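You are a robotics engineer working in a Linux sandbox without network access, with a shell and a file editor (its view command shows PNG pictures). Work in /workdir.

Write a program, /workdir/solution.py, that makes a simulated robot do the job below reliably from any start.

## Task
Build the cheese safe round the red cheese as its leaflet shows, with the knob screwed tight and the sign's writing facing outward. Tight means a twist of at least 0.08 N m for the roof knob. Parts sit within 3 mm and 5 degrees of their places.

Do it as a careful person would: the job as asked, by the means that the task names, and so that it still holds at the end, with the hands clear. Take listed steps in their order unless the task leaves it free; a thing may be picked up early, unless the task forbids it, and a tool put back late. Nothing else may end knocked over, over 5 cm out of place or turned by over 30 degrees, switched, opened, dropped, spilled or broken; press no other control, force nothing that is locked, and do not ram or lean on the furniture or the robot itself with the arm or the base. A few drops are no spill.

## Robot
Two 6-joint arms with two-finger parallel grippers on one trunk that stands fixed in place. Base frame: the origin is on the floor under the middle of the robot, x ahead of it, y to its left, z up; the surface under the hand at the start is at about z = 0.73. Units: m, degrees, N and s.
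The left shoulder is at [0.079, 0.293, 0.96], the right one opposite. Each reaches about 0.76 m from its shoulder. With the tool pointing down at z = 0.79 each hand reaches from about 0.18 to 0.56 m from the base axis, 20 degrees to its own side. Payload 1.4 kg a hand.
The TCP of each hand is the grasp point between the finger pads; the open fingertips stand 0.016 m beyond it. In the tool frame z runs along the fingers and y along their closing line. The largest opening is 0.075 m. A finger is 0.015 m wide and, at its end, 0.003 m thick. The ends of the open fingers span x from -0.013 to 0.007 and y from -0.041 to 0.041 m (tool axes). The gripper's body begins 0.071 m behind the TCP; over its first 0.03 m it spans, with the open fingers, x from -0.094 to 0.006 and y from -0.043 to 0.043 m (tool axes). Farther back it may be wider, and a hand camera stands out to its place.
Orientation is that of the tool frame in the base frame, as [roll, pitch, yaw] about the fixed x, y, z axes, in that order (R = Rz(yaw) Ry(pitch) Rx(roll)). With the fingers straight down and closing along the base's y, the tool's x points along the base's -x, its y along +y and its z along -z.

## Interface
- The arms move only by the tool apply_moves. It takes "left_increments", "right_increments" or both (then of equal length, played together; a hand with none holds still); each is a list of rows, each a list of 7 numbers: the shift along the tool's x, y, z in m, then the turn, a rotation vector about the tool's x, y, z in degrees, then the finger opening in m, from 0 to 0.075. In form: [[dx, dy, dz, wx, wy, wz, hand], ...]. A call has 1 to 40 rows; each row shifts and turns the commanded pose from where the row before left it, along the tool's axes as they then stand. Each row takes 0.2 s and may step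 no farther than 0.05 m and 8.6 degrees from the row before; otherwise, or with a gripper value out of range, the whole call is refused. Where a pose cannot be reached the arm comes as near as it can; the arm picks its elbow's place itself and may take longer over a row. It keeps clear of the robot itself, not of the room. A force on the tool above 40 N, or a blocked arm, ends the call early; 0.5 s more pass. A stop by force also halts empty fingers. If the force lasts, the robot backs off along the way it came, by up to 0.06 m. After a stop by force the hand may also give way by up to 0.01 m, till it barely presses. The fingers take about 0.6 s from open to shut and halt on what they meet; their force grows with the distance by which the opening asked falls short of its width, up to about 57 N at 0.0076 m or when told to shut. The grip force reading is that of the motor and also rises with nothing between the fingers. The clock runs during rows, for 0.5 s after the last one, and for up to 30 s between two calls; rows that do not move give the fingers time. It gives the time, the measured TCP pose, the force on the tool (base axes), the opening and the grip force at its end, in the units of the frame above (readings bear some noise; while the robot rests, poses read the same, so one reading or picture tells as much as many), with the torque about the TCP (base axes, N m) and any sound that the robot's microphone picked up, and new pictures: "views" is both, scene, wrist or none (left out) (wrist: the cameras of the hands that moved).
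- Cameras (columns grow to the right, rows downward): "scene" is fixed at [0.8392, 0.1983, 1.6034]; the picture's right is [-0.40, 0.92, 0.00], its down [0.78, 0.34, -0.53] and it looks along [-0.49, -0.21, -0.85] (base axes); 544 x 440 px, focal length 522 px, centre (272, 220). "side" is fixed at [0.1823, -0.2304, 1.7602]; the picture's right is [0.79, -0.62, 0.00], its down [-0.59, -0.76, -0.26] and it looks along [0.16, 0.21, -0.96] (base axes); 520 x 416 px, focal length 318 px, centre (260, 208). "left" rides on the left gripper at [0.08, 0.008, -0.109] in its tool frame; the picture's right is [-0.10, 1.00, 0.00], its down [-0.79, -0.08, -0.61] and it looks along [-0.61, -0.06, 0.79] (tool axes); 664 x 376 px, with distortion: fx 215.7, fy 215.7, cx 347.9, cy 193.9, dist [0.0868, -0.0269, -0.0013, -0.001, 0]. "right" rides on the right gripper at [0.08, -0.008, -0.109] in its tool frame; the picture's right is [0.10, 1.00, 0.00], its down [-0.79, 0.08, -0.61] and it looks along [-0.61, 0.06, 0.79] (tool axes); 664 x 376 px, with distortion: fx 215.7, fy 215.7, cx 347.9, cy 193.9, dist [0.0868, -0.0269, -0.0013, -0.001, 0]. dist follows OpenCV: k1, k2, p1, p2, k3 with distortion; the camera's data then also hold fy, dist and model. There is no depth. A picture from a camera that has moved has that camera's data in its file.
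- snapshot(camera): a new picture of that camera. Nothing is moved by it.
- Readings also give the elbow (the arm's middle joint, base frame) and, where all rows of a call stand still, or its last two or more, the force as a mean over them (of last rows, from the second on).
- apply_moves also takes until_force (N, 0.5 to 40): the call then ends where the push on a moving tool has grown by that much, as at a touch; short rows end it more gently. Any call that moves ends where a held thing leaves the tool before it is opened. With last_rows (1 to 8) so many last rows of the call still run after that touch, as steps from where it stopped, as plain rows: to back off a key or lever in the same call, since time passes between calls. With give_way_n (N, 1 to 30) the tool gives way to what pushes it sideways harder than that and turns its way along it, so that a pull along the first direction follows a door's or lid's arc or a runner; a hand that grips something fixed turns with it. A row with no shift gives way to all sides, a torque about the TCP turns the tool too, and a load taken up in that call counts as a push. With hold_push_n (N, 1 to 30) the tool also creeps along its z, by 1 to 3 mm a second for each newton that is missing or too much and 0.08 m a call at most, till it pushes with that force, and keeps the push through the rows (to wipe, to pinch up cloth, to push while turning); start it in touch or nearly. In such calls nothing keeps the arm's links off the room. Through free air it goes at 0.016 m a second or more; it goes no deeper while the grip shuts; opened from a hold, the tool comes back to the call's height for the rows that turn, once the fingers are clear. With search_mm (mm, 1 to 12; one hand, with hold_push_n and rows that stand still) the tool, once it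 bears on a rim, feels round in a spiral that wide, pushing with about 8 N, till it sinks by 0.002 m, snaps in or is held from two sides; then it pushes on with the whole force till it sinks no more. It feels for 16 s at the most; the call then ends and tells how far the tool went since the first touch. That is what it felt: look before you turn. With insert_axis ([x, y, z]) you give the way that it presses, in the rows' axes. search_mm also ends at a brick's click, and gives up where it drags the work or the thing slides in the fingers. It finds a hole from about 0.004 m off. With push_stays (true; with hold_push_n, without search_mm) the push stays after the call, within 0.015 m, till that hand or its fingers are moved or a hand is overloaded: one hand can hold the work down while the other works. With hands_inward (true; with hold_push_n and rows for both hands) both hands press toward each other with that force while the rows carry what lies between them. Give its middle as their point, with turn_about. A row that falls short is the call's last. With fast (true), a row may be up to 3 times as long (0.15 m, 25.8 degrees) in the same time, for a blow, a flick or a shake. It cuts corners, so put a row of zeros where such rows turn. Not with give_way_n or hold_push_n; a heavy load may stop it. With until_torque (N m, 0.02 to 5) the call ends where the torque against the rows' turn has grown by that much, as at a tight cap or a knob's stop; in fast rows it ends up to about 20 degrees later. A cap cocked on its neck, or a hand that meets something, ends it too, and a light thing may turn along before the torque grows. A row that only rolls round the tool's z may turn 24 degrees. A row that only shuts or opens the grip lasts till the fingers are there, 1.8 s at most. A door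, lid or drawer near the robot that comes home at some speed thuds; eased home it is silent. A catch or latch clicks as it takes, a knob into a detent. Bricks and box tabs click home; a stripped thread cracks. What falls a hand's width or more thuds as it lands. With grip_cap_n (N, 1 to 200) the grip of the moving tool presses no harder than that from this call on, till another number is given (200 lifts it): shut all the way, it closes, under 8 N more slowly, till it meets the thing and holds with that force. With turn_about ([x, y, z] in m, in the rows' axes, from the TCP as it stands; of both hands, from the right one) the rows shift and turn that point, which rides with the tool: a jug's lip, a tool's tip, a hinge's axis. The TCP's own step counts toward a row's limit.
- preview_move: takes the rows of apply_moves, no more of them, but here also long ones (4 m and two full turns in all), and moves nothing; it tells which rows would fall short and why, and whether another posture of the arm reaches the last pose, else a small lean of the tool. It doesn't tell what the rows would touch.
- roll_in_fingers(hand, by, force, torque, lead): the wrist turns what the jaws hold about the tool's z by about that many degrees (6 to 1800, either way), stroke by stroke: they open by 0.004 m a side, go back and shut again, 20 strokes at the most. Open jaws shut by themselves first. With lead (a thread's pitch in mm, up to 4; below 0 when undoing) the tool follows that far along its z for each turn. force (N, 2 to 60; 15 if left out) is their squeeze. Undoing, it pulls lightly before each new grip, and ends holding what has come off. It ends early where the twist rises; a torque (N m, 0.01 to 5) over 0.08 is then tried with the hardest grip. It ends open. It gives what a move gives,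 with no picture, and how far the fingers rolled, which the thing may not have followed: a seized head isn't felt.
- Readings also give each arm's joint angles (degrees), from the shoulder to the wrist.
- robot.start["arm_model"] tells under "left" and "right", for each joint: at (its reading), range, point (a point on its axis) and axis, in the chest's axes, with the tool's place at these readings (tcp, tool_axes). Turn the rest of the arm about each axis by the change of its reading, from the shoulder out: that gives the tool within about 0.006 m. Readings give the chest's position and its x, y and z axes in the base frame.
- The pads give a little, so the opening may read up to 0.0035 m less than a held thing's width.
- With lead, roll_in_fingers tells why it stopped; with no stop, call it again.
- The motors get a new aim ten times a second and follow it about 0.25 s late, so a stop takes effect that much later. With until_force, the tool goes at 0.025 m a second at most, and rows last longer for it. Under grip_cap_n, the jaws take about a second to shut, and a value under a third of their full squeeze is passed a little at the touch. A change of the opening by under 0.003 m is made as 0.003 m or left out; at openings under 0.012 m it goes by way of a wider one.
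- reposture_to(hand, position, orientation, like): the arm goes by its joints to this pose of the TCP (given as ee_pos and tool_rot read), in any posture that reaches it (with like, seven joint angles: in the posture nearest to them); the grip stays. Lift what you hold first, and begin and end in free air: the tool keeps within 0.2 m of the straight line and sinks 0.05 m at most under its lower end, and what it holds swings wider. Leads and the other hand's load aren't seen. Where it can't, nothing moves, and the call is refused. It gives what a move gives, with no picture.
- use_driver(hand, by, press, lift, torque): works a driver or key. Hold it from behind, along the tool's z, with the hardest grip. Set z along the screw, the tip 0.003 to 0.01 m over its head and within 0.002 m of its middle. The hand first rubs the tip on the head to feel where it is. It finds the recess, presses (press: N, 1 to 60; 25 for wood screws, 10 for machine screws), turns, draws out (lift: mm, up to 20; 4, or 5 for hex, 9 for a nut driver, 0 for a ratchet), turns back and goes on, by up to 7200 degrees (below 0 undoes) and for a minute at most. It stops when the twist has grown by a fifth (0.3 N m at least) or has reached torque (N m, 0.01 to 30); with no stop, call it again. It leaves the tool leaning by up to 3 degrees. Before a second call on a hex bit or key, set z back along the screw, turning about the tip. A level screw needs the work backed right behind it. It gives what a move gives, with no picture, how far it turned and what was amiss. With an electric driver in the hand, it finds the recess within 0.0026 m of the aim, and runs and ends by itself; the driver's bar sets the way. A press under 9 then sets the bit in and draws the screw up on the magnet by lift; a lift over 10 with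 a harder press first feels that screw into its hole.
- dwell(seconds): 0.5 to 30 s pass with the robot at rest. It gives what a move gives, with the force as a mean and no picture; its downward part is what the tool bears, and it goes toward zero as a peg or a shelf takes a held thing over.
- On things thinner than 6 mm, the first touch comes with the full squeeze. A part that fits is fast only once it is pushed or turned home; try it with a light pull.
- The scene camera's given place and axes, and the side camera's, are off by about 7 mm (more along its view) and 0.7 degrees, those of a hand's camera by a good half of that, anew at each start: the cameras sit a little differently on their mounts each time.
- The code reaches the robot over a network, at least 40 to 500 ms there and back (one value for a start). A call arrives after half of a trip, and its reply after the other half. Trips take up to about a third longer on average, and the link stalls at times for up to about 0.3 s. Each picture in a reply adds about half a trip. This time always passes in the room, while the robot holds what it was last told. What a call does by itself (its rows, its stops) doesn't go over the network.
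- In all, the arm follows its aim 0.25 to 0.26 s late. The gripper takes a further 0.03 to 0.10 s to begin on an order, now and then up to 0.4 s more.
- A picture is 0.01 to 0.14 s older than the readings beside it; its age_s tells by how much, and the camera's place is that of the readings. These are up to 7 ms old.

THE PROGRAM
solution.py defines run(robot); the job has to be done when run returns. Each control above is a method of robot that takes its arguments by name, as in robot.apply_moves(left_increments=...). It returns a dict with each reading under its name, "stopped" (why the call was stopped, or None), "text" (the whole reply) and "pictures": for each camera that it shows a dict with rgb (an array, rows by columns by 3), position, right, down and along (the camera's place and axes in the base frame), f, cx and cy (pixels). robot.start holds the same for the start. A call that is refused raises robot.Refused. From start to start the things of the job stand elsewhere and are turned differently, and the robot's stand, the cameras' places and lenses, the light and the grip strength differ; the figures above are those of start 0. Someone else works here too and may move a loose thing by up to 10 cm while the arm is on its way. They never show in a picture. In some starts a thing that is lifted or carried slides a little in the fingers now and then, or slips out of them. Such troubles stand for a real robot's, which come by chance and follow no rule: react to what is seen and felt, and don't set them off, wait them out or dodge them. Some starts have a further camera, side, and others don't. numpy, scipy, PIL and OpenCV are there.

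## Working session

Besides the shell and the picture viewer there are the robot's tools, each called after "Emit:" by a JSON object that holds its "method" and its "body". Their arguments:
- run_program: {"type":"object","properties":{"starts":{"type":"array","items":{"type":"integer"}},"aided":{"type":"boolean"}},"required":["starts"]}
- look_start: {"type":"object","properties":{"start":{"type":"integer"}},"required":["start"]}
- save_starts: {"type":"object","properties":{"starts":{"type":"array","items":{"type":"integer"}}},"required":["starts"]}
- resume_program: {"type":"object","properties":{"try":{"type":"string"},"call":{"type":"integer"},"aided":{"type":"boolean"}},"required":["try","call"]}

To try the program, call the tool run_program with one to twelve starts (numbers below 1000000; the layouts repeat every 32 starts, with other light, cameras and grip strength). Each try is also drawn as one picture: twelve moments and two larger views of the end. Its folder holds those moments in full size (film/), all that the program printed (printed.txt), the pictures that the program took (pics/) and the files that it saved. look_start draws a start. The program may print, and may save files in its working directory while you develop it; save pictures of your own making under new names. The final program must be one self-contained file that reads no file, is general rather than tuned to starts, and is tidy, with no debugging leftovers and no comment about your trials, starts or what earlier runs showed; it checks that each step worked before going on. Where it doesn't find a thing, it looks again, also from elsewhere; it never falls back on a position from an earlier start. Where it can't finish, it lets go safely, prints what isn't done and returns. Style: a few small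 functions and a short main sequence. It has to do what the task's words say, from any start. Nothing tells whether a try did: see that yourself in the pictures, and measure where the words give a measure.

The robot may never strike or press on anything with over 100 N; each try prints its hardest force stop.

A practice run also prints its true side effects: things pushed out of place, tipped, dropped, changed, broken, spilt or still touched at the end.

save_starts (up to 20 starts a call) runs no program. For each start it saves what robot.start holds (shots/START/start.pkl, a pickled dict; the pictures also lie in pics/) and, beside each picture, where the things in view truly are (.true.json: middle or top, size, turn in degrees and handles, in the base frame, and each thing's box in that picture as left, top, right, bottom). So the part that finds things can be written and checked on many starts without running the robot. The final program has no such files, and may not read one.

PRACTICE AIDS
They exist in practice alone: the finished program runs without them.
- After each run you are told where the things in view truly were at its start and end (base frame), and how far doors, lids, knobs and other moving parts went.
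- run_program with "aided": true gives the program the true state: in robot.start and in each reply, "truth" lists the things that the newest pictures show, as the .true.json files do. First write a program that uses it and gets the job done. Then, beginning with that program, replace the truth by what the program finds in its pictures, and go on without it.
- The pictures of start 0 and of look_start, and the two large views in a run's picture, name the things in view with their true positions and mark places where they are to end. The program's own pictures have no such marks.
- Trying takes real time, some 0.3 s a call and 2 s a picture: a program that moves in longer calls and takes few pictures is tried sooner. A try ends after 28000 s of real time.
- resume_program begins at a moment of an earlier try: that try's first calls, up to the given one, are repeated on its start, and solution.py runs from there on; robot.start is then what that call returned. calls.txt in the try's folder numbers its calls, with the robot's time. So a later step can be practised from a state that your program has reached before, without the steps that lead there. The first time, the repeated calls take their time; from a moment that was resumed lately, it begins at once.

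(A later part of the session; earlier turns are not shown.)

```bash
cd /workdir; cat src/g_steps.py src/h_main.py
```

```text
# ---------------------------------------------------------------- the steps

STIFF = .18  # N m; well over the thread's own drag and the twist that counts as tight
STROKES = 30
TIP = np.array([5, 0, 16])  # the lowest edge of the shut fingers as they lean


def survey(bench):
    """Finds the board with both cameras, then the loose parts."""
    for arm in bench.arms:
        for x, y, z in ((-140, 170, 230), (-170, 120, 280), (-90, 200, 260), (-180, 220, 200)):
            arm.move(aim((x, 30 + y * arm.sign, z), -15 * arm.sign, 15))
            if bench.find_board(arm):
                break
        else:
            raise Failed('the board is not found')
    for part in (bench.cheese, bench.dish, bench.knob):
        locate(bench, part)


def fit_dish(bench):
    grips = [at(yaw=yaw) @ aim((0, 36 * side, 11), 0, lean) @ at(z=-16)
             for lean, side, yaw in product(range(5, 41, 10), (-1, 1), ROUND)]
    install(bench, bench.dish, bench.arms[::-1], grips, 4, [at(z=BASE_TOP, yaw=yaw) for yaw in ROUND], 5)


def fit_cheese(bench):
    """Aims between the middles of the ring and of the dish, which has some play in it; at first most closely."""
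    bench.cheese.slack = 1.5 + .12 * len(bench.cheese.tried)
    x, y = apply(inv(bench.base.pose), bench.dish.pose[:3, 3])[:2].clip(-2, 2) / 2
    grips = [aim((0, 0, 32), heading, lean) @ at(z=-6) for lean in range(10, 41, 10) for heading in ROUND]
    install(bench, bench.cheese, bench.arms[::-1], grips, 55, [at(x, y, BASE_TOP + 4, yaw) for yaw in ROUND])


def drag(bench):
    """The shift of the base that lets the left arm reach all round it, and leaves room for the hand at its front."""
    arm, way = bench.left, unit(np.array([-.64, .77, 0]))
    origin = arm.board_place() - arm.pivots[0]
    far = origin + apply(bench.base.pose, [PITCH, -PITCH, 0])
    most = max((90 if origin[0] > 450 else 45) - bench.base.pose[:3, 3] @ way, 0)
    enough = (s for s in np.arange(0, most, 5) if norm((far + s * way)[:2]) < 550 or far[0] + s * way[0] < 450)
    return next(enough, most) * way


def knob_grips():
    return [aim((0, 0, 21.5), heading, lean) @ at(z=-9) for lean in range(-40, 61, 10) for heading in ROUND]


def park_knob(bench):
    """Stands the knob upright where both arms reach it."""
    knob = bench.knob
    seats = [at(x, y, BOARD_TOP, yaw) for x in (-130, -170) for y in (-120, -160) for yaw in ROUND]
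    install(bench, knob, bench.nearest(knob), knob_grips(), 31, seats, host=bench.board)


def make_room(bench):
    x, y = apply(inv(at(*drag(bench)) @ bench.base.pose), bench.knob.pose[:3, 3])[:2]
    if tilt(bench.knob.pose) > 20 or max(-x - 20, abs(y)) < 125:
        park_knob(bench)


def hook_in(arm, hook, way):
    """Sinks the fingertip into a socket, trying round it while it lands on the rim. Gives the push that this took."""
    for place in (at(*offset) @ hook for offset in SPIRAL[::2]):
        above = arm.pressing(raised(place, 14))
        arm.play(line(arm.command, above, 8) + arm.shake_out(above))
        for push in (1, 2, 3, 4):
            arm.play(line(arm.command, arm.pressing(place, push * DOWN + (push - 1) * way, apply(place, TIP)), 4))
            short = gap(hook, arm.tool())[2]
            log('hooked', push, gap(hook, arm.tool())[:3])
            if short < 2 + push / 2:
                return push
            if short > 5 and push > 1:
                break
    raise Failed('the fingertip does not go into the socket')


def pull(arm, hook, shift):
    """Hooks the fingertip into a socket, pulls and lets go. Gives how far the socket came along."""
    way, play = unit(shift), 10 * unit(shift)
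    force = 8 * way + max(hook_in(arm, hook, way), 1.5) * DOWN
    pulls = [arm.pressing(T, force, apply(T, TIP)) for T in [hook] + line(hook, at(*shift + play) @ hook, 5)]
    arm.play(line(arm.command, pulls[0], 4) + pulls[1:])
    moved = at(*(apply(arm.tool(), TIP) - apply(hook, TIP) - play)[:2])
    log('moved', moved[:2, 3])
    arm.play(line(arm.command, arm.pressing(moved @ hook), 8))
    arm.slide(raised(arm.aimed(), 30))
    return moved


def draw_base(bench):
    """Draws the base toward the left arm by a fingertip in a socket."""
    arm, base, shift = bench.left, bench.base, drag(bench)
    log('drag', shift)
    if norm(shift) < 15:
        return
    stand_by(bench, bench.right)
    arm.opening = 0
    hooks = [aim((-PITCH - 3, PITCH, BASE_TOP - 7), heading, lean) @ at(*-TIP)
             for lean, heading in product((20, 25, 30, 35), (0, -10, -20))]
    hook = base.pose @ best_grip(bench, [arm], base, hooks, [at(*shift) @ base.pose], 0, 25)[1]
    bench.travel(arm, raised(hook, 22))
    close_in(bench, arm, raised(hook, 18))
    moved = pull(arm, hook, shift)
    for part in bench.safe:
        part.pose = moved @ part.pose
    bench.travel(arm, arm.within_reach(base.pose @ aim((0, 30, 150), -30, 15), 8))
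    find_safe(bench)
    bench.refit([bench.look(arm)], [bench.dish], flat(1.5, .1))
    log('dish at', (inv(base.pose) @ bench.dish.pose)[:2, 3], off(bench.dish))
    if norm(drag(bench)) > 25:
        raise Failed('the base did not come along')


def fit_post(bench, k):
    a, b = CORNERS[k]
    seat = at(PITCH * a, PITCH * b, BASE_TOP, np.degrees(np.arctan2(b, a)) + 135)
    grips = [aim((0, 0, z), heading, lean) for z, lean, heading in product((74, 82), range(10, 76, 5), ROUND[::3])]
    install(bench, bench.posts[k], bench.arms, grips, 23, [seat], TENON)


def fit_screen(bench, k):
    seats = [at(yaw=(0, -90, 90, 180)[k]) @ at(PITCH, 0, BASE_TOP, yaw) for yaw in (0, 180)]
    grips = [aim((0, -side * shift, 88), 90 * side, lean)
             for shift, lean, side in product((0, 18, -18), range(10, 71, 5), (-1, 1))]
    install(bench, bench.screens[k], bench.arms, grips, 6, seats, POST_LENGTH)


def fit_roof(bench):
    grips = [aim((0, 0, 20.5), heading, lean) @ at(z=-11) for lean in range(5, 51, 5) for heading in (20, 40, 0)]
    install(bench, bench.roof, bench.arms[::-1], grips, 3.5, [at(z=POST_TOP)], 6.5)


def fit_knob(bench):
    seats = [at(z=POST_TOP + 18, yaw=yaw) for yaw in ROUND]
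    try:
        install(bench, bench.knob, bench.nearest(bench.knob), knob_grips(), 31, seats, 7, margin=6)
    except Awkward:
        park_knob(bench)
        install(bench, bench.knob, bench.nearest(bench.knob), knob_grips(), 31, seats, 7)


def sweep(bench, hub):
    """The arm, the lean and the widest run of headings, clockwise, at which a hand reaches this place."""
    best = None, 0, []
    for lean in range(15, 46, 5):
        for arm in bench.arms:
            run = [h for h in range(126, -127, -7) if arm.ease(aim(hub, h, lean)) > 8]
            run = max(np.split(run, np.flatnonzero(np.diff(run) < -7) + 1), key=len)
            if len(run) > len(best[2]) + 1:
                best = arm, lean, run
    return best


def swing(arm, hub, heading, lean):
    """Swings the open hand round the knob to this heading."""
    now = heading_of(arm.tool())
    headings = np.linspace(now, heading, int(abs(heading - now) / 7.5) + 2)[1:]
    arm.play([arm.pressing(aim(hub, h, lean)) for h in headings])


def stroke(bench, arm, hub, run, lean, look):
    """Grips the knob and turns it through this run of headings. Tells whether a rising twist ended the turn."""
    start = aim(hub, run[0], lean)
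    swing(arm, hub, run[0], lean)
    arm.steady()
    if look:
        bench.look(arm)
    if norm(gap(arm.tool(), start)[:3]) > 2:
        arm.correct(start)
    arm.fingers(0, grip_cap_n=25)
    if abs(arm.width - 31) > 3:
        raise Failed('the fingers missed the knob')
    for headings in np.array_split(run, len(run) // 6 or 1):
        arm.play([arm.pressing(aim(hub, h, lean), 2 * DOWN, hub) for h in headings])
        stiff = arm.reply[arm.side + '_moment'][2] > STIFF
        log('twist', arm.reply[arm.side + '_moment'][2], arm.width)
        if stiff:
            break
    arm.play(line(arm.command, arm.pressing(aim(hub, heading_of(arm.tool()), lean)), 8))
    arm.fingers(52)
    return stiff


def knob_height(bench, arm):
    """How far the knob's foot is above the roof's underside, by the cameras of both hands."""
    arm.steady()
    for view in (bench.look(arm), bench.look(bench.other(arm))):
        bench.refit([view], bench.safe, flat(1, 1))
        bench.refit([view], [bench.knob], spread([.1, .1, 1.5], .1))
    log('stroke knob', (inv(bench.roof.pose) @ bench.knob.pose)[:3, 3], off(bench.knob), show(gap(at(), bench.base.pose)))
    return (inv(bench.roof.pose) @ bench.knob.pose)[2, 3]


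def screw_knob(bench):
    """Turns the knob, stroke by stroke, till it is down on the roof and the twist has risen twice running."""
    height, tight = knob_height(bench, bench.left), False
    hub = apply(bench.roof.pose, [0, 0, 23 + height])
    arm, lean, run = sweep(bench, hub)
    log('grip sweep', arm.side, lean, run[0], run[-1])
    bench.knob.landmark, arm.opening = False, 52
    stand_by(bench, bench.other(arm))
    over = aim(hub, run[len(run) // 2], lean)
    bench.travel(arm, arm.within_reach(raised(over, 35)))
    close_in(bench, arm, over)
    for k in range(STROKES):
        stiff = stroke(bench, arm, hub, run, lean, k % 4 == 0)
        if stiff or k % 4 == 3:
            height = knob_height(bench, arm)
            hub = apply(bench.roof.pose, [0, 0, 23 + height])
        tight = stiff and height < 14 and stroke(bench, arm, hub, run[:5], lean, False)
        if tight:
            break
    swing(arm, hub, run[len(run) // 2], lean)
    let_go(arm)
    if not tight:
        raise Failed('the knob does not come tight')


def fit_sign(bench):
    """Holds the sign by its edges, so that its writing keeps facing the robot; if need be by way of a free rack."""
    sign, seats = bench.sign, [at(-89, 0, 18)]
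    edges = [aim((0, 0, 37), 0, lean) @ at(z=-8) for lean in range(45, 66, 5)]
    try:
        install(bench, sign, bench.arms, edges, 51, seats, 16, margin=6)
    except Awkward:
        faces = [aim((0, 0, 38), heading, lean) for lean in range(20, 71, 5) for heading in (-90, 90)]
        install(bench, sign, bench.arms, faces, 4, [at(-32, 252, 13)], 17, bench.board)
        sign.sunk = 17
        install(bench, sign, bench.arms, edges, 51, seats, 16)


def read_sign(bench):
    """Makes sure that pale writing shows on the sign's outward face."""
    spots = apply(bench.sign.pose, np.mgrid[-3:-2, -20:21, 19:41].reshape(3, -1).T)
    for view in views(bench, bench.sign.pose):
        eye, pixels = view.camera[:3, 3], view.pixels(spots)
        seen = view.shows(pixels) & (cast(bench.all_but(), eye, unit(spots - eye))[0] > norm(spots - eye, axis=1))
        light = sample(view.rgb, pixels[None])[0, seen].sum(1)
        log('read', seen.mean(), seen.any() and np.percentile(light, 92) / np.percentile(light, 30))
        if seen.mean() > .6 and np.percentile(light, 92) > 2 * np.percentile(light, 30):
            return
    raise Failed("the sign's writing is not seen")


def clear_hands(bench):
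    for arm in bench.arms:
        with suppress(Failed):
            arm.opening = 75
            bench.travel(arm, arm.within_reach(aim((-140, 30 + 230 * arm.sign, 240), -15 * arm.sign, 15)))


STEPS = [('looking round', survey), ('dish', fit_dish), ('making room', make_room),
         ('drawing the base near', draw_base), ('cheese', fit_cheese),
         *[('post %d' % (k + 1), fit_post, k) for k in range(4)],
         *[('screen %d' % (k + 1), fit_screen, k) for k in range(4)],
         ('roof', fit_roof), ('knob', fit_knob), ('screwing', screw_knob), ('sign', fit_sign),
         ('writing outward', read_sign)]


def attempt(bench, step, *details):
    """Does a step; after a mishap it frees the hands, looks for the safe and tries again. Tells whether it worked."""
    for tries in range(8):
        try:
            if tries and step is not survey:
                find_safe(bench)
            step(bench, *details)
            return True
        except Failed as trouble:
            print('Trouble: %s.' % trouble)
            log('trouble', trouble)
            free_hands(bench)
    return False


def run(robot):
    bench = Bench(robot)
    for k, (name, step, *details) in enumerate(STEPS):
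        if not attempt(bench, step, *details):
            print('Not done: %s.' % ', '.join(name for name, *_ in STEPS[k:]))
            break
    clear_hands(bench)
```

```bash
cd /workdir; cat src/d_arm.py src/e_bench.py
```

```text
# ---------------------------------------------------------------- arms

class Arm:
    """One arm with a running estimate of its errors: where the board lies from its foot (6), the offsets
    of its joints (6), their play (6), their sag under gravity (6) and the camera's seat on the hand (6)."""

    BOARD, OFFSET, PLAY, SAG, SEAT = [slice(k, k + 6) for k in range(0, 30, 6)]
    STIFFNESS = np.array([80, 80, 80, 10, 10, 10]) * 1000
    BORNE = np.triu(np.tile([0, 12.7, 9.8, 4.4, 3.9, 7.4], (6, 1)))
    PLAY_SIZE = np.radians([.12, .08, .08, .12, .12, .2])
    BALLS, RADII = np.array([[90, 0, -121], [-40, 0, -180], [-32, 0, -48]]), np.array([32, 48, 76])
    TRUNK = np.array([[143, 822, 26], [128, 900, 100]])  # front, middle height and half height of its beam and chest

    def __init__(self, robot, side):
        self.robot, self.side, self.held = robot, side, None
        self.sign = 1 if side == 'left' else -1
        model, used = robot.start['arm_model'][side], [0, 1, 3, 4, 5, 6]
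        chest = np.array(robot.start['chest position']) * 1000
        self.zero, self.limits = np.radians(model['at'])[used], np.radians(model['range'])[used]
        self.limits[2, 0] = np.radians(23)
        self.axes, self.pivots = unit(np.array(model['axis'])[used]), np.array(model['point'])[used] * 1000 + chest
        spins = np.cross(np.eye(3), self.axes[:, None])
        self.screws = np.pad(np.concatenate([spins, -spins @ self.pivots[..., None]], 2), ((0, 0), (0, 1), (0, 0)))
        self.home = pose(Rotation.from_matrix(np.transpose(model['tool_axes'])).as_matrix(),
                         np.array(model['tcp']) * 1000 + chest)
        along = unit(np.array([-.6091, -.0597 * self.sign, .7909]))
        down = unit(np.cross(along, [-.0985 * self.sign, .995, 0]))
        self.mount = pose(np.c_[np.cross(down, along), down, along], [80.1, 8 * self.sign, -109.2])
        self.board = self.site = at(500, -30, 730)
        self.errors = np.zeros(30)
        self.errors[self.SAG] = np.radians([0, .06, .1, .4, .2, 0])
        offsets, sags = np.radians([[1, 1.5, 1.5, 2.5, 2, 3.5], [.001, .03, .05, .2, .15, .001]])
        self.doubt = np.diag(np.r_[spread([60, 80, 6], [1, 1, 5]), offsets, self.PLAY_SIZE, sags,
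                                   spread([2.5, 2.5, 5], .25)] ** 2)
        self.q = self.zero
        self.take(robot.start)
        self.command, self.in_step, self.opening = self.reading, True, 75

    def take(self, reply):
        """Takes in a reply's readings; the play is forgotten as the joints move."""
        self.reply, side = reply, self.side
        self.reading = pose(Rotation.from_euler('xyz', reply[side + '_tool_rot'], degrees=True).as_matrix(),
                            np.array(reply[side + '_ee_pos']) * 1000)
        self.width = reply[side + '_grip_width'] * 1000
        q = self.settle(self.chain, self.reading, np.radians(reply[side + '_joint angles'])[[0, 1, 3, 4, 5, 6]])
        kept = np.ones(30)
        kept[self.PLAY] = .9 * np.exp(-abs(q - self.q) / .2)
        self.errors, self.doubt, self.q = self.errors * kept, self.doubt * np.outer(kept, kept), q
        self.doubt[self.PLAY, self.PLAY] += np.diag((1 - kept[self.PLAY] ** 2) * self.PLAY_SIZE ** 2)
        if self.held:
            self.held.pose = self.tool() @ self.held.grip

    def chain(self, q):
        """The tool's pose at these joint angles, its Jacobian and the joints' places."""
        angles = (q - self.zero)[:, None, None]
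        turns = np.eye(4) + np.sin(angles) * self.screws + (1 - np.cos(angles)) * self.screws @ self.screws
        links = np.array(list(accumulate(turns, np.matmul)))
        axes, pivots = (links[:, :3, :3] @ np.stack([self.axes, self.pivots], -1)).transpose(2, 0, 1)
        T, pivots = links[-1] @ self.home, pivots + links[:, :3, 3]
        return T, np.hstack([cross(axes, T[:3, 3] - pivots), axes]).T, pivots

    def true_chain(self, q, errors=None):
        """As chain, with the errors put in and in the board frame."""
        e = self.errors if errors is None else errors
        T, J, p = self.chain(q)
        middles = np.array([p[0], (p[1] + p[2]) / 2, (p[2] + p[3]) / 2, p[3], p[4], p[5] + 40 * T[:3, 2]])
        levers = (self.BORNE[..., None] * (middles - p[:, None])).sum(1)
        torque = (cross(levers, DOWN / 1000) * J[3:].T).sum(1)
        T, J, p = self.chain(q + e[self.OFFSET] + e[self.PLAY] + e[self.SAG] * torque)
        back = inv(self.board @ twist(e[self.BOARD]))
        return back @ T, (back[:3, :3] @ J.reshape(2, 3, 6)).reshape(6, 6), apply(back, p)

    def settle(self, chain, goal, q):
        """Joint angles near q at which chain gives the goal."""
        scale = spread(1, 300 * 57.3)
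        for _ in range(30):
            T, J, _ = chain(q)
            miss, J = gap(T, goal) * scale, J * scale[:, None]
            if abs(miss).max() < .01:
                return q
            step = np.linalg.solve(J.T @ J + 4 * np.eye(6), J.T @ miss)
            q = q + step * min(1, .4 / abs(step).max())
        raise Failed('the %s arm cannot reach' % self.side)

    def margin(self, q):
        """The least of the joints' margins (degrees) and of the room (mm) between the hand and the trunk."""
        (x, _, z), (front, middle, half) = apply(self.chain(q)[0], self.BALLS).T, self.TRUNK.T[..., None]
        room = np.hypot(np.maximum(x - front, 0), np.maximum(abs(z - middle) - half, 0)) - self.RADII
        return min(np.degrees(np.minimum(q - self.limits[:, 0], self.limits[:, 1] - q).min()), room.min())

    def joints_for(self, goal, margin=0):
        """Joint angles that truly put the tool at the goal, with this margin to spare."""
        to = (self.board @ goal)[:2, 3] - self.pivots[0, :2]
        bearing = -self.sign * np.arctan2(to[1], to[0])
        q = self.settle(self.true_chain, goal, np.r_[bearing, np.radians([35, 80, 45, 90, 0])])
        if self.margin(q) <= margin:
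            raise Failed('the %s arm is at its limits' % self.side)
        return q

    def ease(self, goal):
        """The margin at the goal, both as the joints read and as they truly stand; below 0 if out of reach."""
        try:
            read = self.joints_for(goal)
            return min(self.margin(read), self.margin(self.settle(self.chain, self.site @ goal, read)))
        except Failed:
            return -1

    def within_reach(self, goal, margin=2):
        """The goal, leaned, turned and drawn toward the shoulder as far as needed to reach it, or None."""
        out = unit((goal[:3, 3] - self.shoulder()) * [1, 1, 0])
        way = gap(goal, aim(goal[:3, 3] - 90 * out, np.degrees(np.arctan2(out[1], out[0])), 60))
        eased = (nudged(goal, way * k / 16) for k in range(17))
        return next((T for T in eased if self.ease(T) > margin), None)

    def board_place(self):
        """Where the board lies in the robot's frame, as this arm tells it."""
        probe = aim((490, 200 * self.sign, 780), -25 * self.sign)
        q = self.settle(self.chain, probe, np.radians([25, 35, 80, 45, 90, 0]))
        return self.chain(q)[0][:3, 3] - self.true_chain(q)[0][:3, 3]

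    def shoulder(self):
        return self.true_chain(self.q)[2][1]

    def tool(self):
        return self.true_chain(self.q)[0]

    def camera(self, errors=None):
        e = self.errors if errors is None else errors
        return self.true_chain(self.q, e)[0] @ self.mount @ twist(e[self.SEAT])

    def aimed(self):
        """Where the command would truly put the tool."""
        q = self.settle(self.chain, self.command, self.q)
        return self.true_chain(q - self.bend(q))[0]

    def bend(self, q, force=(0, 0, 0), point=(0, 0, 0)):
        """How far the soft joints must be commanded beyond q to bear the load and to push so at that point."""
        T, J, _ = self.true_chain(q)
        wrench = np.r_[force, np.cross(point - T[:3, 3], force)]
        if self.held:
            lifting = [0, 0, self.held.weight]
            wrench = wrench + np.r_[lifting, np.cross(T[:3, :3] @ self.held.grip[:3, 3], lifting)]
        return J.T @ wrench / self.STIFFNESS

    def shape(self):
        return hand_shape(round(self.width, 1)), self.tool()

    def expect(self, place):
        """How a twist of place(errors) depends on the errors, and that twist's covariance."""
        back = inv(place(self.errors))
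        J = slope(lambda e: untwist(back @ place(e)), self.errors, [1e-5] * 30)
        return J, J @ self.doubt @ J.T

    def learn(self, place, seen, information):
        """Kalman step: place(errors) was seen to be this pose."""
        errors, noise = self.errors, inv(information + np.diag(spread(300, 90) ** -2)) + np.diag(spread(.1, .03) ** 2)
        for _ in range(3):
            J = slope(lambda e: untwist(inv(seen) @ place(e)), errors, [1e-5] * 30)
            gain = self.doubt @ J.T @ inv(J @ self.doubt @ J.T + noise)
            errors = self.errors + gain @ (J @ (errors - self.errors) - untwist(inv(seen) @ place(errors)))
        doubt = self.doubt - gain @ J @ self.doubt
        self.errors, self.doubt = errors, (doubt + doubt.T) / 2
        if self.held:
            self.held.pose = self.tool() @ self.held.grip

    def picture(self):
        self.play([self.command], views='wrist')
        return View(self.reply['pictures'][self.side], self.camera())

    def seat_camera(self, view):
        """Finds from the fingers' outline how the camera sits on the hand."""
        def seat(errors):
            return self.mount @ twist(errors[self.SEAT])
        view.camera = self.camera()
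        fit = Fit([view], [self.shape()], [], view.camera, self.expect(seat)[1] + np.diag(spread(.5, .05) ** 2), 3)
        if fit.match > .35:
            self.learn(seat, seat(self.errors) @ inv(twist(fit.twist)), fit.information / 4)
        view.camera = self.camera()

    def play(self, commands, **options):
        """Runs through commanded poses, 0.2 s each."""
        commands = [T for start, end in zip([self.command] + commands, commands) for T in line(start, end, 45, 8.3)]
        for first in range(0, len(commands), 40):
            rows, command = [], self.command
            for T in commands[first:first + 40]:
                step = untwist(inv(command) @ T)
                shift, turn = step[:3].round(1), np.degrees(step[3:]).round(2)
                rows.append([*(shift / 1000).tolist(), *turn.tolist(), float(self.opening) / 1000])
                command = command @ twist(np.r_[shift, np.radians(turn)])
            try:
                reply = self.robot.apply_moves(**{self.side + '_increments': rows}, **options)
            except self.robot.Refused as refusal:
                raise Failed(refusal) from refusal
            self.command = command
            self.take(reply)
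            stop = self.reply['stopped'] or 'out of reach' in self.reply['text'] and 'the %s arm fell short' % self.side
            if stop:
                self.command, self.in_step = self.reading, False
            if self.held and self.width < self.held.width / 2:
                lost, self.held = self.held, None
                raise Failed('the %s slipped from the fingers' % lost.name)
            if stop:
                raise Stopped(stop)

    def ways(self, start, goal):
        """Lists of poses from start to goal: direct, then ever higher, then with the fingers drawn back first."""
        def climb(T, back, height):
            T = T @ at(z=-back)
            rises = np.arange(height - T[2, 3], 10, -30)[::-1]
            return [T] * (back > 0) + [self.within_reach(raised(T, rise)) for rise in rises]
        yield [goal]
        for back, height in product((0, 14, 8), range(100, 310, 30)):
            up, down = climb(start, back, height), climb(goal, back, height)
            if up or down:
                way = up + up[-1:] + down[-1:] + down[::-1]
                yield [T for T in way if T is not None and self.ease(T) > 0] + [goal]

    def route(self, goals, pace):
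        """Commanded poses from goal to goal, evenly in the joints, about pace mm apart."""
        commands, q = [], self.settle(self.chain, self.command, self.q)
        for goal in goals:
            end = self.joints_for(goal)
            end = end + self.bend(end)
            way = gap(self.chain(q)[0], self.chain(end)[0])
            turn = np.degrees(max(norm(way[3:]), abs(end - q).max()))
            count = int(max(norm(way[:3]) / pace, turn / min(6, pace / 2))) + 1
            commands += [self.chain(q + (end - q) * k / count)[0] for k in range(1, count + 1)]
            q = end
        return commands

    def move(self, *goals, pace=25, **options):
        self.play(self.route(goals, pace), **options)

    def slide(self, goal, pace=8, **options):
        """Moves in a straight line."""
        start = self.aimed()
        way = gap(start, goal)
        count = int(norm(way[:3]) / 15) + 1
        self.move(*[nudged(start, way * k / count) for k in range(1, count + 1)], pace=pace, **options)

    def fingers(self, opening, **options):
        self.opening = opening
        self.play([self.command] * 3, **options)

    def shake_out(self, command):
        """Commands that swing ever less round this one, which frees the joints from their friction."""
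        q = self.settle(self.chain, command, self.q)
        return [self.chain(q + np.radians([.6, .9, .6, -.7, .8, .8]) * (-.8) ** k)[0] for k in range(8)] + [command]

    def at_rest(self):
        """The command under which the arm would stay as it is without pressing on anything."""
        return self.chain(self.q + self.bend(self.q))[0]

    def relax(self):
        self.play(line(self.command, self.at_rest(), 8))

    def steady(self):
        """Comes to rest in free air, which also tells where the robot's command lies, as is needed after a stop."""
        self.play(self.shake_out(self.command))
        miss = gap(self.command, self.at_rest())
        self.command = nudged(self.command, miss * (.2 if self.in_step and norm(miss[:3]) < 8 else 1))
        self.in_step = True

    def correct(self, goal):
        """Takes out, in free air, what is left between the tool and the goal."""
        aim_at = nudged(self.aimed(), gap(self.tool(), goal))
        self.play(self.shake_out(self.route([aim_at], 25)[-1]))

    def pressing(self, goal, force=(0, 0, 0), point=(0, 0, 0)):
        """The command under which the tool stays at the goal while it pushes with this force at that point."""
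        q = self.joints_for(goal, -2)
        return self.chain(np.clip(q + self.bend(q, force, point), *(self.limits + np.radians([1, -1])).T))[0]


def line(start, end, pace, turn=None):
    """Poses from start (left out) to end, at most pace mm and turn degrees apart."""
    way = gap(start, end)
    count = int(max(norm(way[:3]) / pace, np.degrees(norm(way[3:])) / (turn or pace / 2.5))) + 1
    return [nudged(start, way * k / count) for k in range(1, count + 1)]

# ---------------------------------------------------------------- looking

class Bench:
    """The arms, and what is known of the things on the table."""

    def __init__(self, robot):
        self.left, self.right = self.arms = Arm(robot, 'left'), Arm(robot, 'right')
        self.board, self.base = Part('board', BENCH, at()), Part('base', BASE, at())
        self.posts = [Part('post', POST, at(70, y, 28, yaw), .3, sunk=15) for y, yaw in POST_RACK]
        self.screens = [Part('screen', SCREEN, at(-32 - 46 * k, 252, 13), .2, sunk=17) for k in range(4)]
        self.roof = Part('roof', ROOF, at(30, -218, 21.4), 1.8)
        self.sign = Part('sign', SIGN, at(-175, 117, 12), .3, sunk=10, beside=(0, 7))
        self.dish = Part('dish', DISH, weight=.6, wobble=3, slack=2.4)
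        self.cheese = Part('cheese', CHEESE, weight=1, squeeze=4.5, wobble=8)
        self.knob = Part('knob', KNOB, weight=.1, squeeze=20, rests=[at(), tipped(69)])
        self.parts = [self.board, self.base, self.dish, self.cheese, *self.posts, *self.screens,
                      self.roof, self.knob, self.sign]
        self.safe = [self.base]

    def other(self, arm):
        return self.right if arm is self.left else self.left

    def nearest(self, part):
        """The arms, that with the nearer shoulder first."""
        return sorted(self.arms, key=lambda arm: norm(arm.shoulder() - part.pose[:3, 3]))

    def shapes(self, test=lambda part: True):
        return [(part.solids, part.pose) for part in self.parts if part.pose is not None and test(part)]

    def hands(self):
        return [arm.shape() for arm in self.arms]

    def all_but(self, *parts):
        return self.hands() + self.shapes(lambda p: p not in parts)

    def look(self, arm, view=None):
        """Takes a picture and finds the camera's true pose in it from the landmarks."""
        view = view or arm.picture()
        marks, others = self.shapes(lambda p: p.landmark), self.shapes(lambda p: not p.landmark) + self.hands()
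        doubt = arm.expect(arm.camera)[1] + np.diag(spread(.7, .2) ** 2)
        fit = Fit([view], marks, others, view.camera, doubt * 2)
        if fit.match < .68:
            wider = Fit([view], marks, others, view.camera, doubt * 12)
            if wider.match > max(fit.match + .08, .55) and wider.count > .8 * fit.count:
                fit, arm.doubt = wider, arm.doubt * 2
        view.located = fit.match > .3 and fit.count > 60
        if view.located:
            arm.learn(arm.camera, view.camera @ inv(twist(fit.twist)), fit.information)
            self.left.site = self.right.site = at(*(self.left.board_place() + self.right.board_place()) / 2)
        view.camera = arm.camera()
        return view

    def find_board(self, arm):
        """Roughly, by its green; then by its edges. Tells whether it was found."""
        view = arm.picture()
        arm.seat_camera(view)
        colour = tint(cv2.blur(view.rgb, (3, 3)))
        green = np.where((colour[..., 0] < -.06) & (colour[..., 1] > .08), 1, -1).astype(np.float32)
        grid = np.mgrid[:len(green):4, :green.shape[1]:4][::-1].transpose(1, 2, 0).astype(float)
        hidden = cast(self.hands(), view.camera[:3, 3], view.rays(grid.reshape(-1, 2)))[1].reshape(grid.shape[:2]) >= 0
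        green *= cv2.resize((~hidden & view.shows(grid)).astype(np.float32), green.shape[::-1])
        spots = np.mgrid[-255:165:12, -380:400:12, 10:11].reshape(3, -1).T
        seen = cast(self.shapes(), view.camera[:3, 3], unit(spots - view.camera[:3, 3]))[3]
        expected = np.where(seen[:, 1] > seen[:, 0], 1, -.6)
        local, root = apply(inv(view.camera), spots), np.linalg.cholesky(arm.expect(arm.camera)[1])

        def score(steps, stage):
            twists = steps @ root.T
            points = (local - twists[:, None, :3]) @ Rotation.from_rotvec(twists[:, 3:]).as_matrix()
            soft = cv2.GaussianBlur(green, (0, 0), 1 + 10 * .7 ** stage)
            values = cv2.remap(soft, view.project(points).astype(np.float32), None, cv2.INTER_LINEAR)
            return (values * expected).mean(1) - .001 * (steps ** 2).sum(1)
        view.camera = view.camera @ twist(root @ best_of(score, 6, 12, 500))
        hand = arm.shape()[0], view.camera @ inv(arm.camera()) @ arm.tool()
        fit = Fit([view], self.shapes(), [hand], at(-50, 0, BOARD_TOP), spread(5, 1.5))
        if fit.match > .42 and fit.count > 200:
            arm.learn(arm.camera, inv(fit.move) @ view.camera, np.diag(spread(1.5, .3) ** -2))
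            view.camera = arm.camera()
            return self.look(arm, view).located
        return False

    def patches(self, view, part):
        """The likeliest places on the table where the picture shows the part's colour, each with its strength."""
        height = BOARD_TOP + .6 * np.ptp(part.corners, axis=0).min()
        spots = np.mgrid[-260:140:3, -480:480:3, 0:1][..., 0].transpose(1, 2, 0) + [0, 0, height]
        pixels, eye, own = view.pixels(spots), view.camera[:3, 3], tint(part.solids[0].colour)
        hits = cast(self.all_but(part), eye, unit(spots.reshape(-1, 3) - eye))
        _, which, _, known = [a.reshape(*spots.shape[:2], -1) for a in hits]
        seen, colour = view.shows(pixels) & ~np.isin(which[..., 0], (0, 1)), tint(sample(view.rgb, pixels))
        board = colour[seen & (known == GREEN).all(-1)]
        if len(board) < 100:
            return
        miss = (colour - np.median(board, 0) - .85 * (own - tint(np.array(GREEN)))) / [.05 + .2 * own[0], .06, .4]
        like = np.exp(-.5 * (miss ** 2).sum(-1)) * seen * (norm((tint(known) - own)[..., :2], axis=-1) > .1)
        size = max(solid.radius for solid in part.solids) / 6
        blobs = cv2.GaussianBlur(like, (0, 0), size) - cv2.GaussianBlur(like, (0, 0), 3 * size)
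        for _ in range(3):
            k = np.unravel_index(blobs.argmax(), blobs.shape)
            if blobs[k] > .15:
                yield spots[k], blobs[k]
            blobs[norm(spots - spots[k], axis=-1) < 12 * size] = 0

    def supports(self, part, x, y, reach=12):
        """The heights of what lies under this place or just beside it, the hollow dish apart."""
        scene = self.shapes(lambda p: p not in (part, self.dish))
        drops = [cast(scene, np.array([x + d, y + d, 500]), DOWN[None])[0][0] for d in (-reach, reach)]
        return {round(500 - min(drop, 500)) for drop in drops}

    def borne(self, part, T):
        """Tells whether the part, at this pose, would stand on something and neither float nor cut into it."""
        foot = apply(T, part.corners)[:, 2].min() + part.sunk
        return any(abs(foot - z) < 7 for z in self.supports(part, *apply(T, part.middle)[:2], 2))

    def guesses(self, part, x, y):
        """The poses in which the part may lie at this place."""
        turns = [at(yaw=yaw) @ rest for rest in part.rests for yaw in range(0, 360 if tilt(rest) else 1, 30)]
        return [part.resting(turn, x, y, z) for z in self.supports(part, x, y) for turn in turns]

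    def search(self, views, part, hints):
        """Searches pictures for a part, at these poses and where the first shows its colour. Gives its pose or None.

        A part that has tipped over offers more poses to fit by chance, but matches less well where it does lie so.
        """
        found, others = [], self.all_but(part)
        doubt = spread([7, 7, .4 * part.wobble], [part.wobble, part.wobble, 12])
        guesses = [(T, bonus) for spot, bonus in self.patches(views[0], part) for T in self.guesses(part, *spot[:2])]
        hinted = [(T, max([.3] + [bonus + .03 for guess, bonus in guesses if norm(gap(guess, T)[:2]) < 30]))
                  for T in hints]
        for guess, bonus in hinted + guesses:
            fit = Fit(views, [(part.solids, guess)], others, at(*apply(guess, part.middle)), doubt, 2)
            merit, over = fit.support / (fit.count + 12) + bonus, .06 * (tilt(guess) > 30)
            if merit > .8 + over:
                found.append((merit + over + .1 * self.borne(part, fit.move @ guess), fit.move @ guess))
        log('search', part.name, 'merit %.2f' % max([.8] + [m for m, _ in found]), bool(found) and told(part, max(found, key=lambda pair: pair[0])[1]))
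        return max(found, key=lambda pair: pair[0])[1] if found else None

    def refit(self, views, parts, doubt, least=.3, shifts=((0, 0),), points=0):
        """Fits parts that move as one to pictures, from each of these shifts on. Gives the best fit, or None."""
        frame = at(*apply(parts[0].pose, parts[0].middle))
        fits = [(Fit(views, [(p.solids, T @ p.pose) for p in parts], self.all_but(*parts), T @ frame, doubt, 2.5), T)
                for T in (at(*shift) for shift in shifts)]
        fit, T = max(fits, key=lambda pair: pair[0].support)
        if fit.match < least or fit.count < points:
            return None
        for part in parts:
            part.pose = fit.move @ T @ part.pose
        return fit

    def sees(self, view, part):
        """Tells whether the part is still about where it was, and notes where exactly."""
        loose = spread([1.5, 1.5, .5] + np.array([.3, .3, .35]) * part.wobble, [part.wobble, part.wobble, 5])
        doubt = spread([1, 1, .3], .5) if part.landmark else loose
        return self.refit([view], [part], doubt, .45) is not None

    def follow(self, views, arm, turned=True):
        """Fits what the arm holds to pictures, also where it has slid down or may have turned in the fingers."""
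        part, tool = arm.held, arm.tool()
        guesses = [(drop, at(*tool[:3, 3]), spread([.8, .8, 2.5], .6)) for drop in (0, 5, 11, 18)]
        guesses += [(drop, tool, spread([3, .7, 3], [.7, 5, 1])) for drop in (0, 8) if turned]
        best, found = None, None
        for drop, frame, doubt in guesses:
            guess = raised(part.pose, -drop)
            fit = Fit(views, [(part.solids, guess)], self.all_but(part), frame, doubt, 2.5)
            if best is None or (fit.match > max(best.match + .02, .55) and fit.support > 1.05 * best.support):
                best, found = fit, fit.move @ guess
        if best.match > .4 and best.count > 30:
            part.pose, part.grip = found, inv(tool) @ found

    def watch(self, arm):
        """Brings the safe's pose up to date. Gives both hands' pictures, this one's first, and whether it shows."""
        own = self.look(arm)
        seen = self.refit([own], self.safe, flat(.8, .4))
        side = self.look(self.other(arm))
        safe = self.shapes(lambda p: p in self.safe)
        fit = Fit([side], safe, self.all_but(*self.safe), self.base.pose, spread(1, .3), 2.5)
        side.camera = inv(fit.move) @ side.camera
        return [own, side] if fit.match > .3 else [own], max(fit.match, seen.match if seen else 0) > .38

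    def room(self, arm, tool, opening=None, but=()):
        """How clear the hand, with what it holds, would be of the things on the table."""
        ours = [(hand_shape(round(arm.width if opening is None else opening)), tool)]
        if arm.held:
            ours.append((arm.held.solids, tool @ arm.held.grip))
        return clearance(ours, self.shapes(lambda p: p is not arm.held and p not in but))

    def rooms(self, arm, q):
        """The tool's place over the table, and its room from the things, the other hand and the arm's limits."""
        tool, opening = arm.true_chain(q)[0], round(arm.width if arm.held else arm.opening)
        apart = clearance([(hand_shape(opening), tool)], [self.other(arm).shape()], 65) - 40
        return tool[:2, 3], np.array([self.room(arm, tool, opening), apart, 25 if arm.margin(q) > -1 else -25])

    def spare(self, arm, commands, ends, floor):
        """The least room along the commands beyond what is needed, which grows with the distance from the ends."""
        q, least = arm.q, 0
        for A, B in zip([arm.command] + commands, commands):
            for command in line(A, B, 12):
                q = arm.settle(arm.chain, command, q)
                place, room = self.rooms(arm, q)
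                needed = np.min([there - 2.5 + .3 * norm(place - end) for end, there in ends], 0).clip(max=[18, 0, 0])
                least = min(least, (room - needed).min(), 0 if (room > needed.clip(max=4)).all() else floor)
                if least <= floor:
                    return least
        return least

    def travel(self, arm, goal):
        """Goes to the goal by the first way that is well clear of the things, the other hand and the trunk."""
        if goal is None:
            raise Failed('the %s arm cannot reach' % arm.side)
        end = arm.joints_for(goal)
        ends = [self.rooms(arm, q) for q in (arm.settle(arm.chain, arm.command, arm.q), end + arm.bend(end))]
        best, most = None, -14
        for way in arm.ways(arm.aimed(), goal):
            commands = arm.route(way, 32)
            spare = self.spare(arm, commands, ends, most)
            if spare > most:
                best, most = commands, spare
            if most >= 0:
                break
        log('travel', arm.side, 'spare %.1f' % most, best and len(best))
        if best is None:
            raise Failed('no clear way for the %s arm' % arm.side)
        arm.play(best)
```

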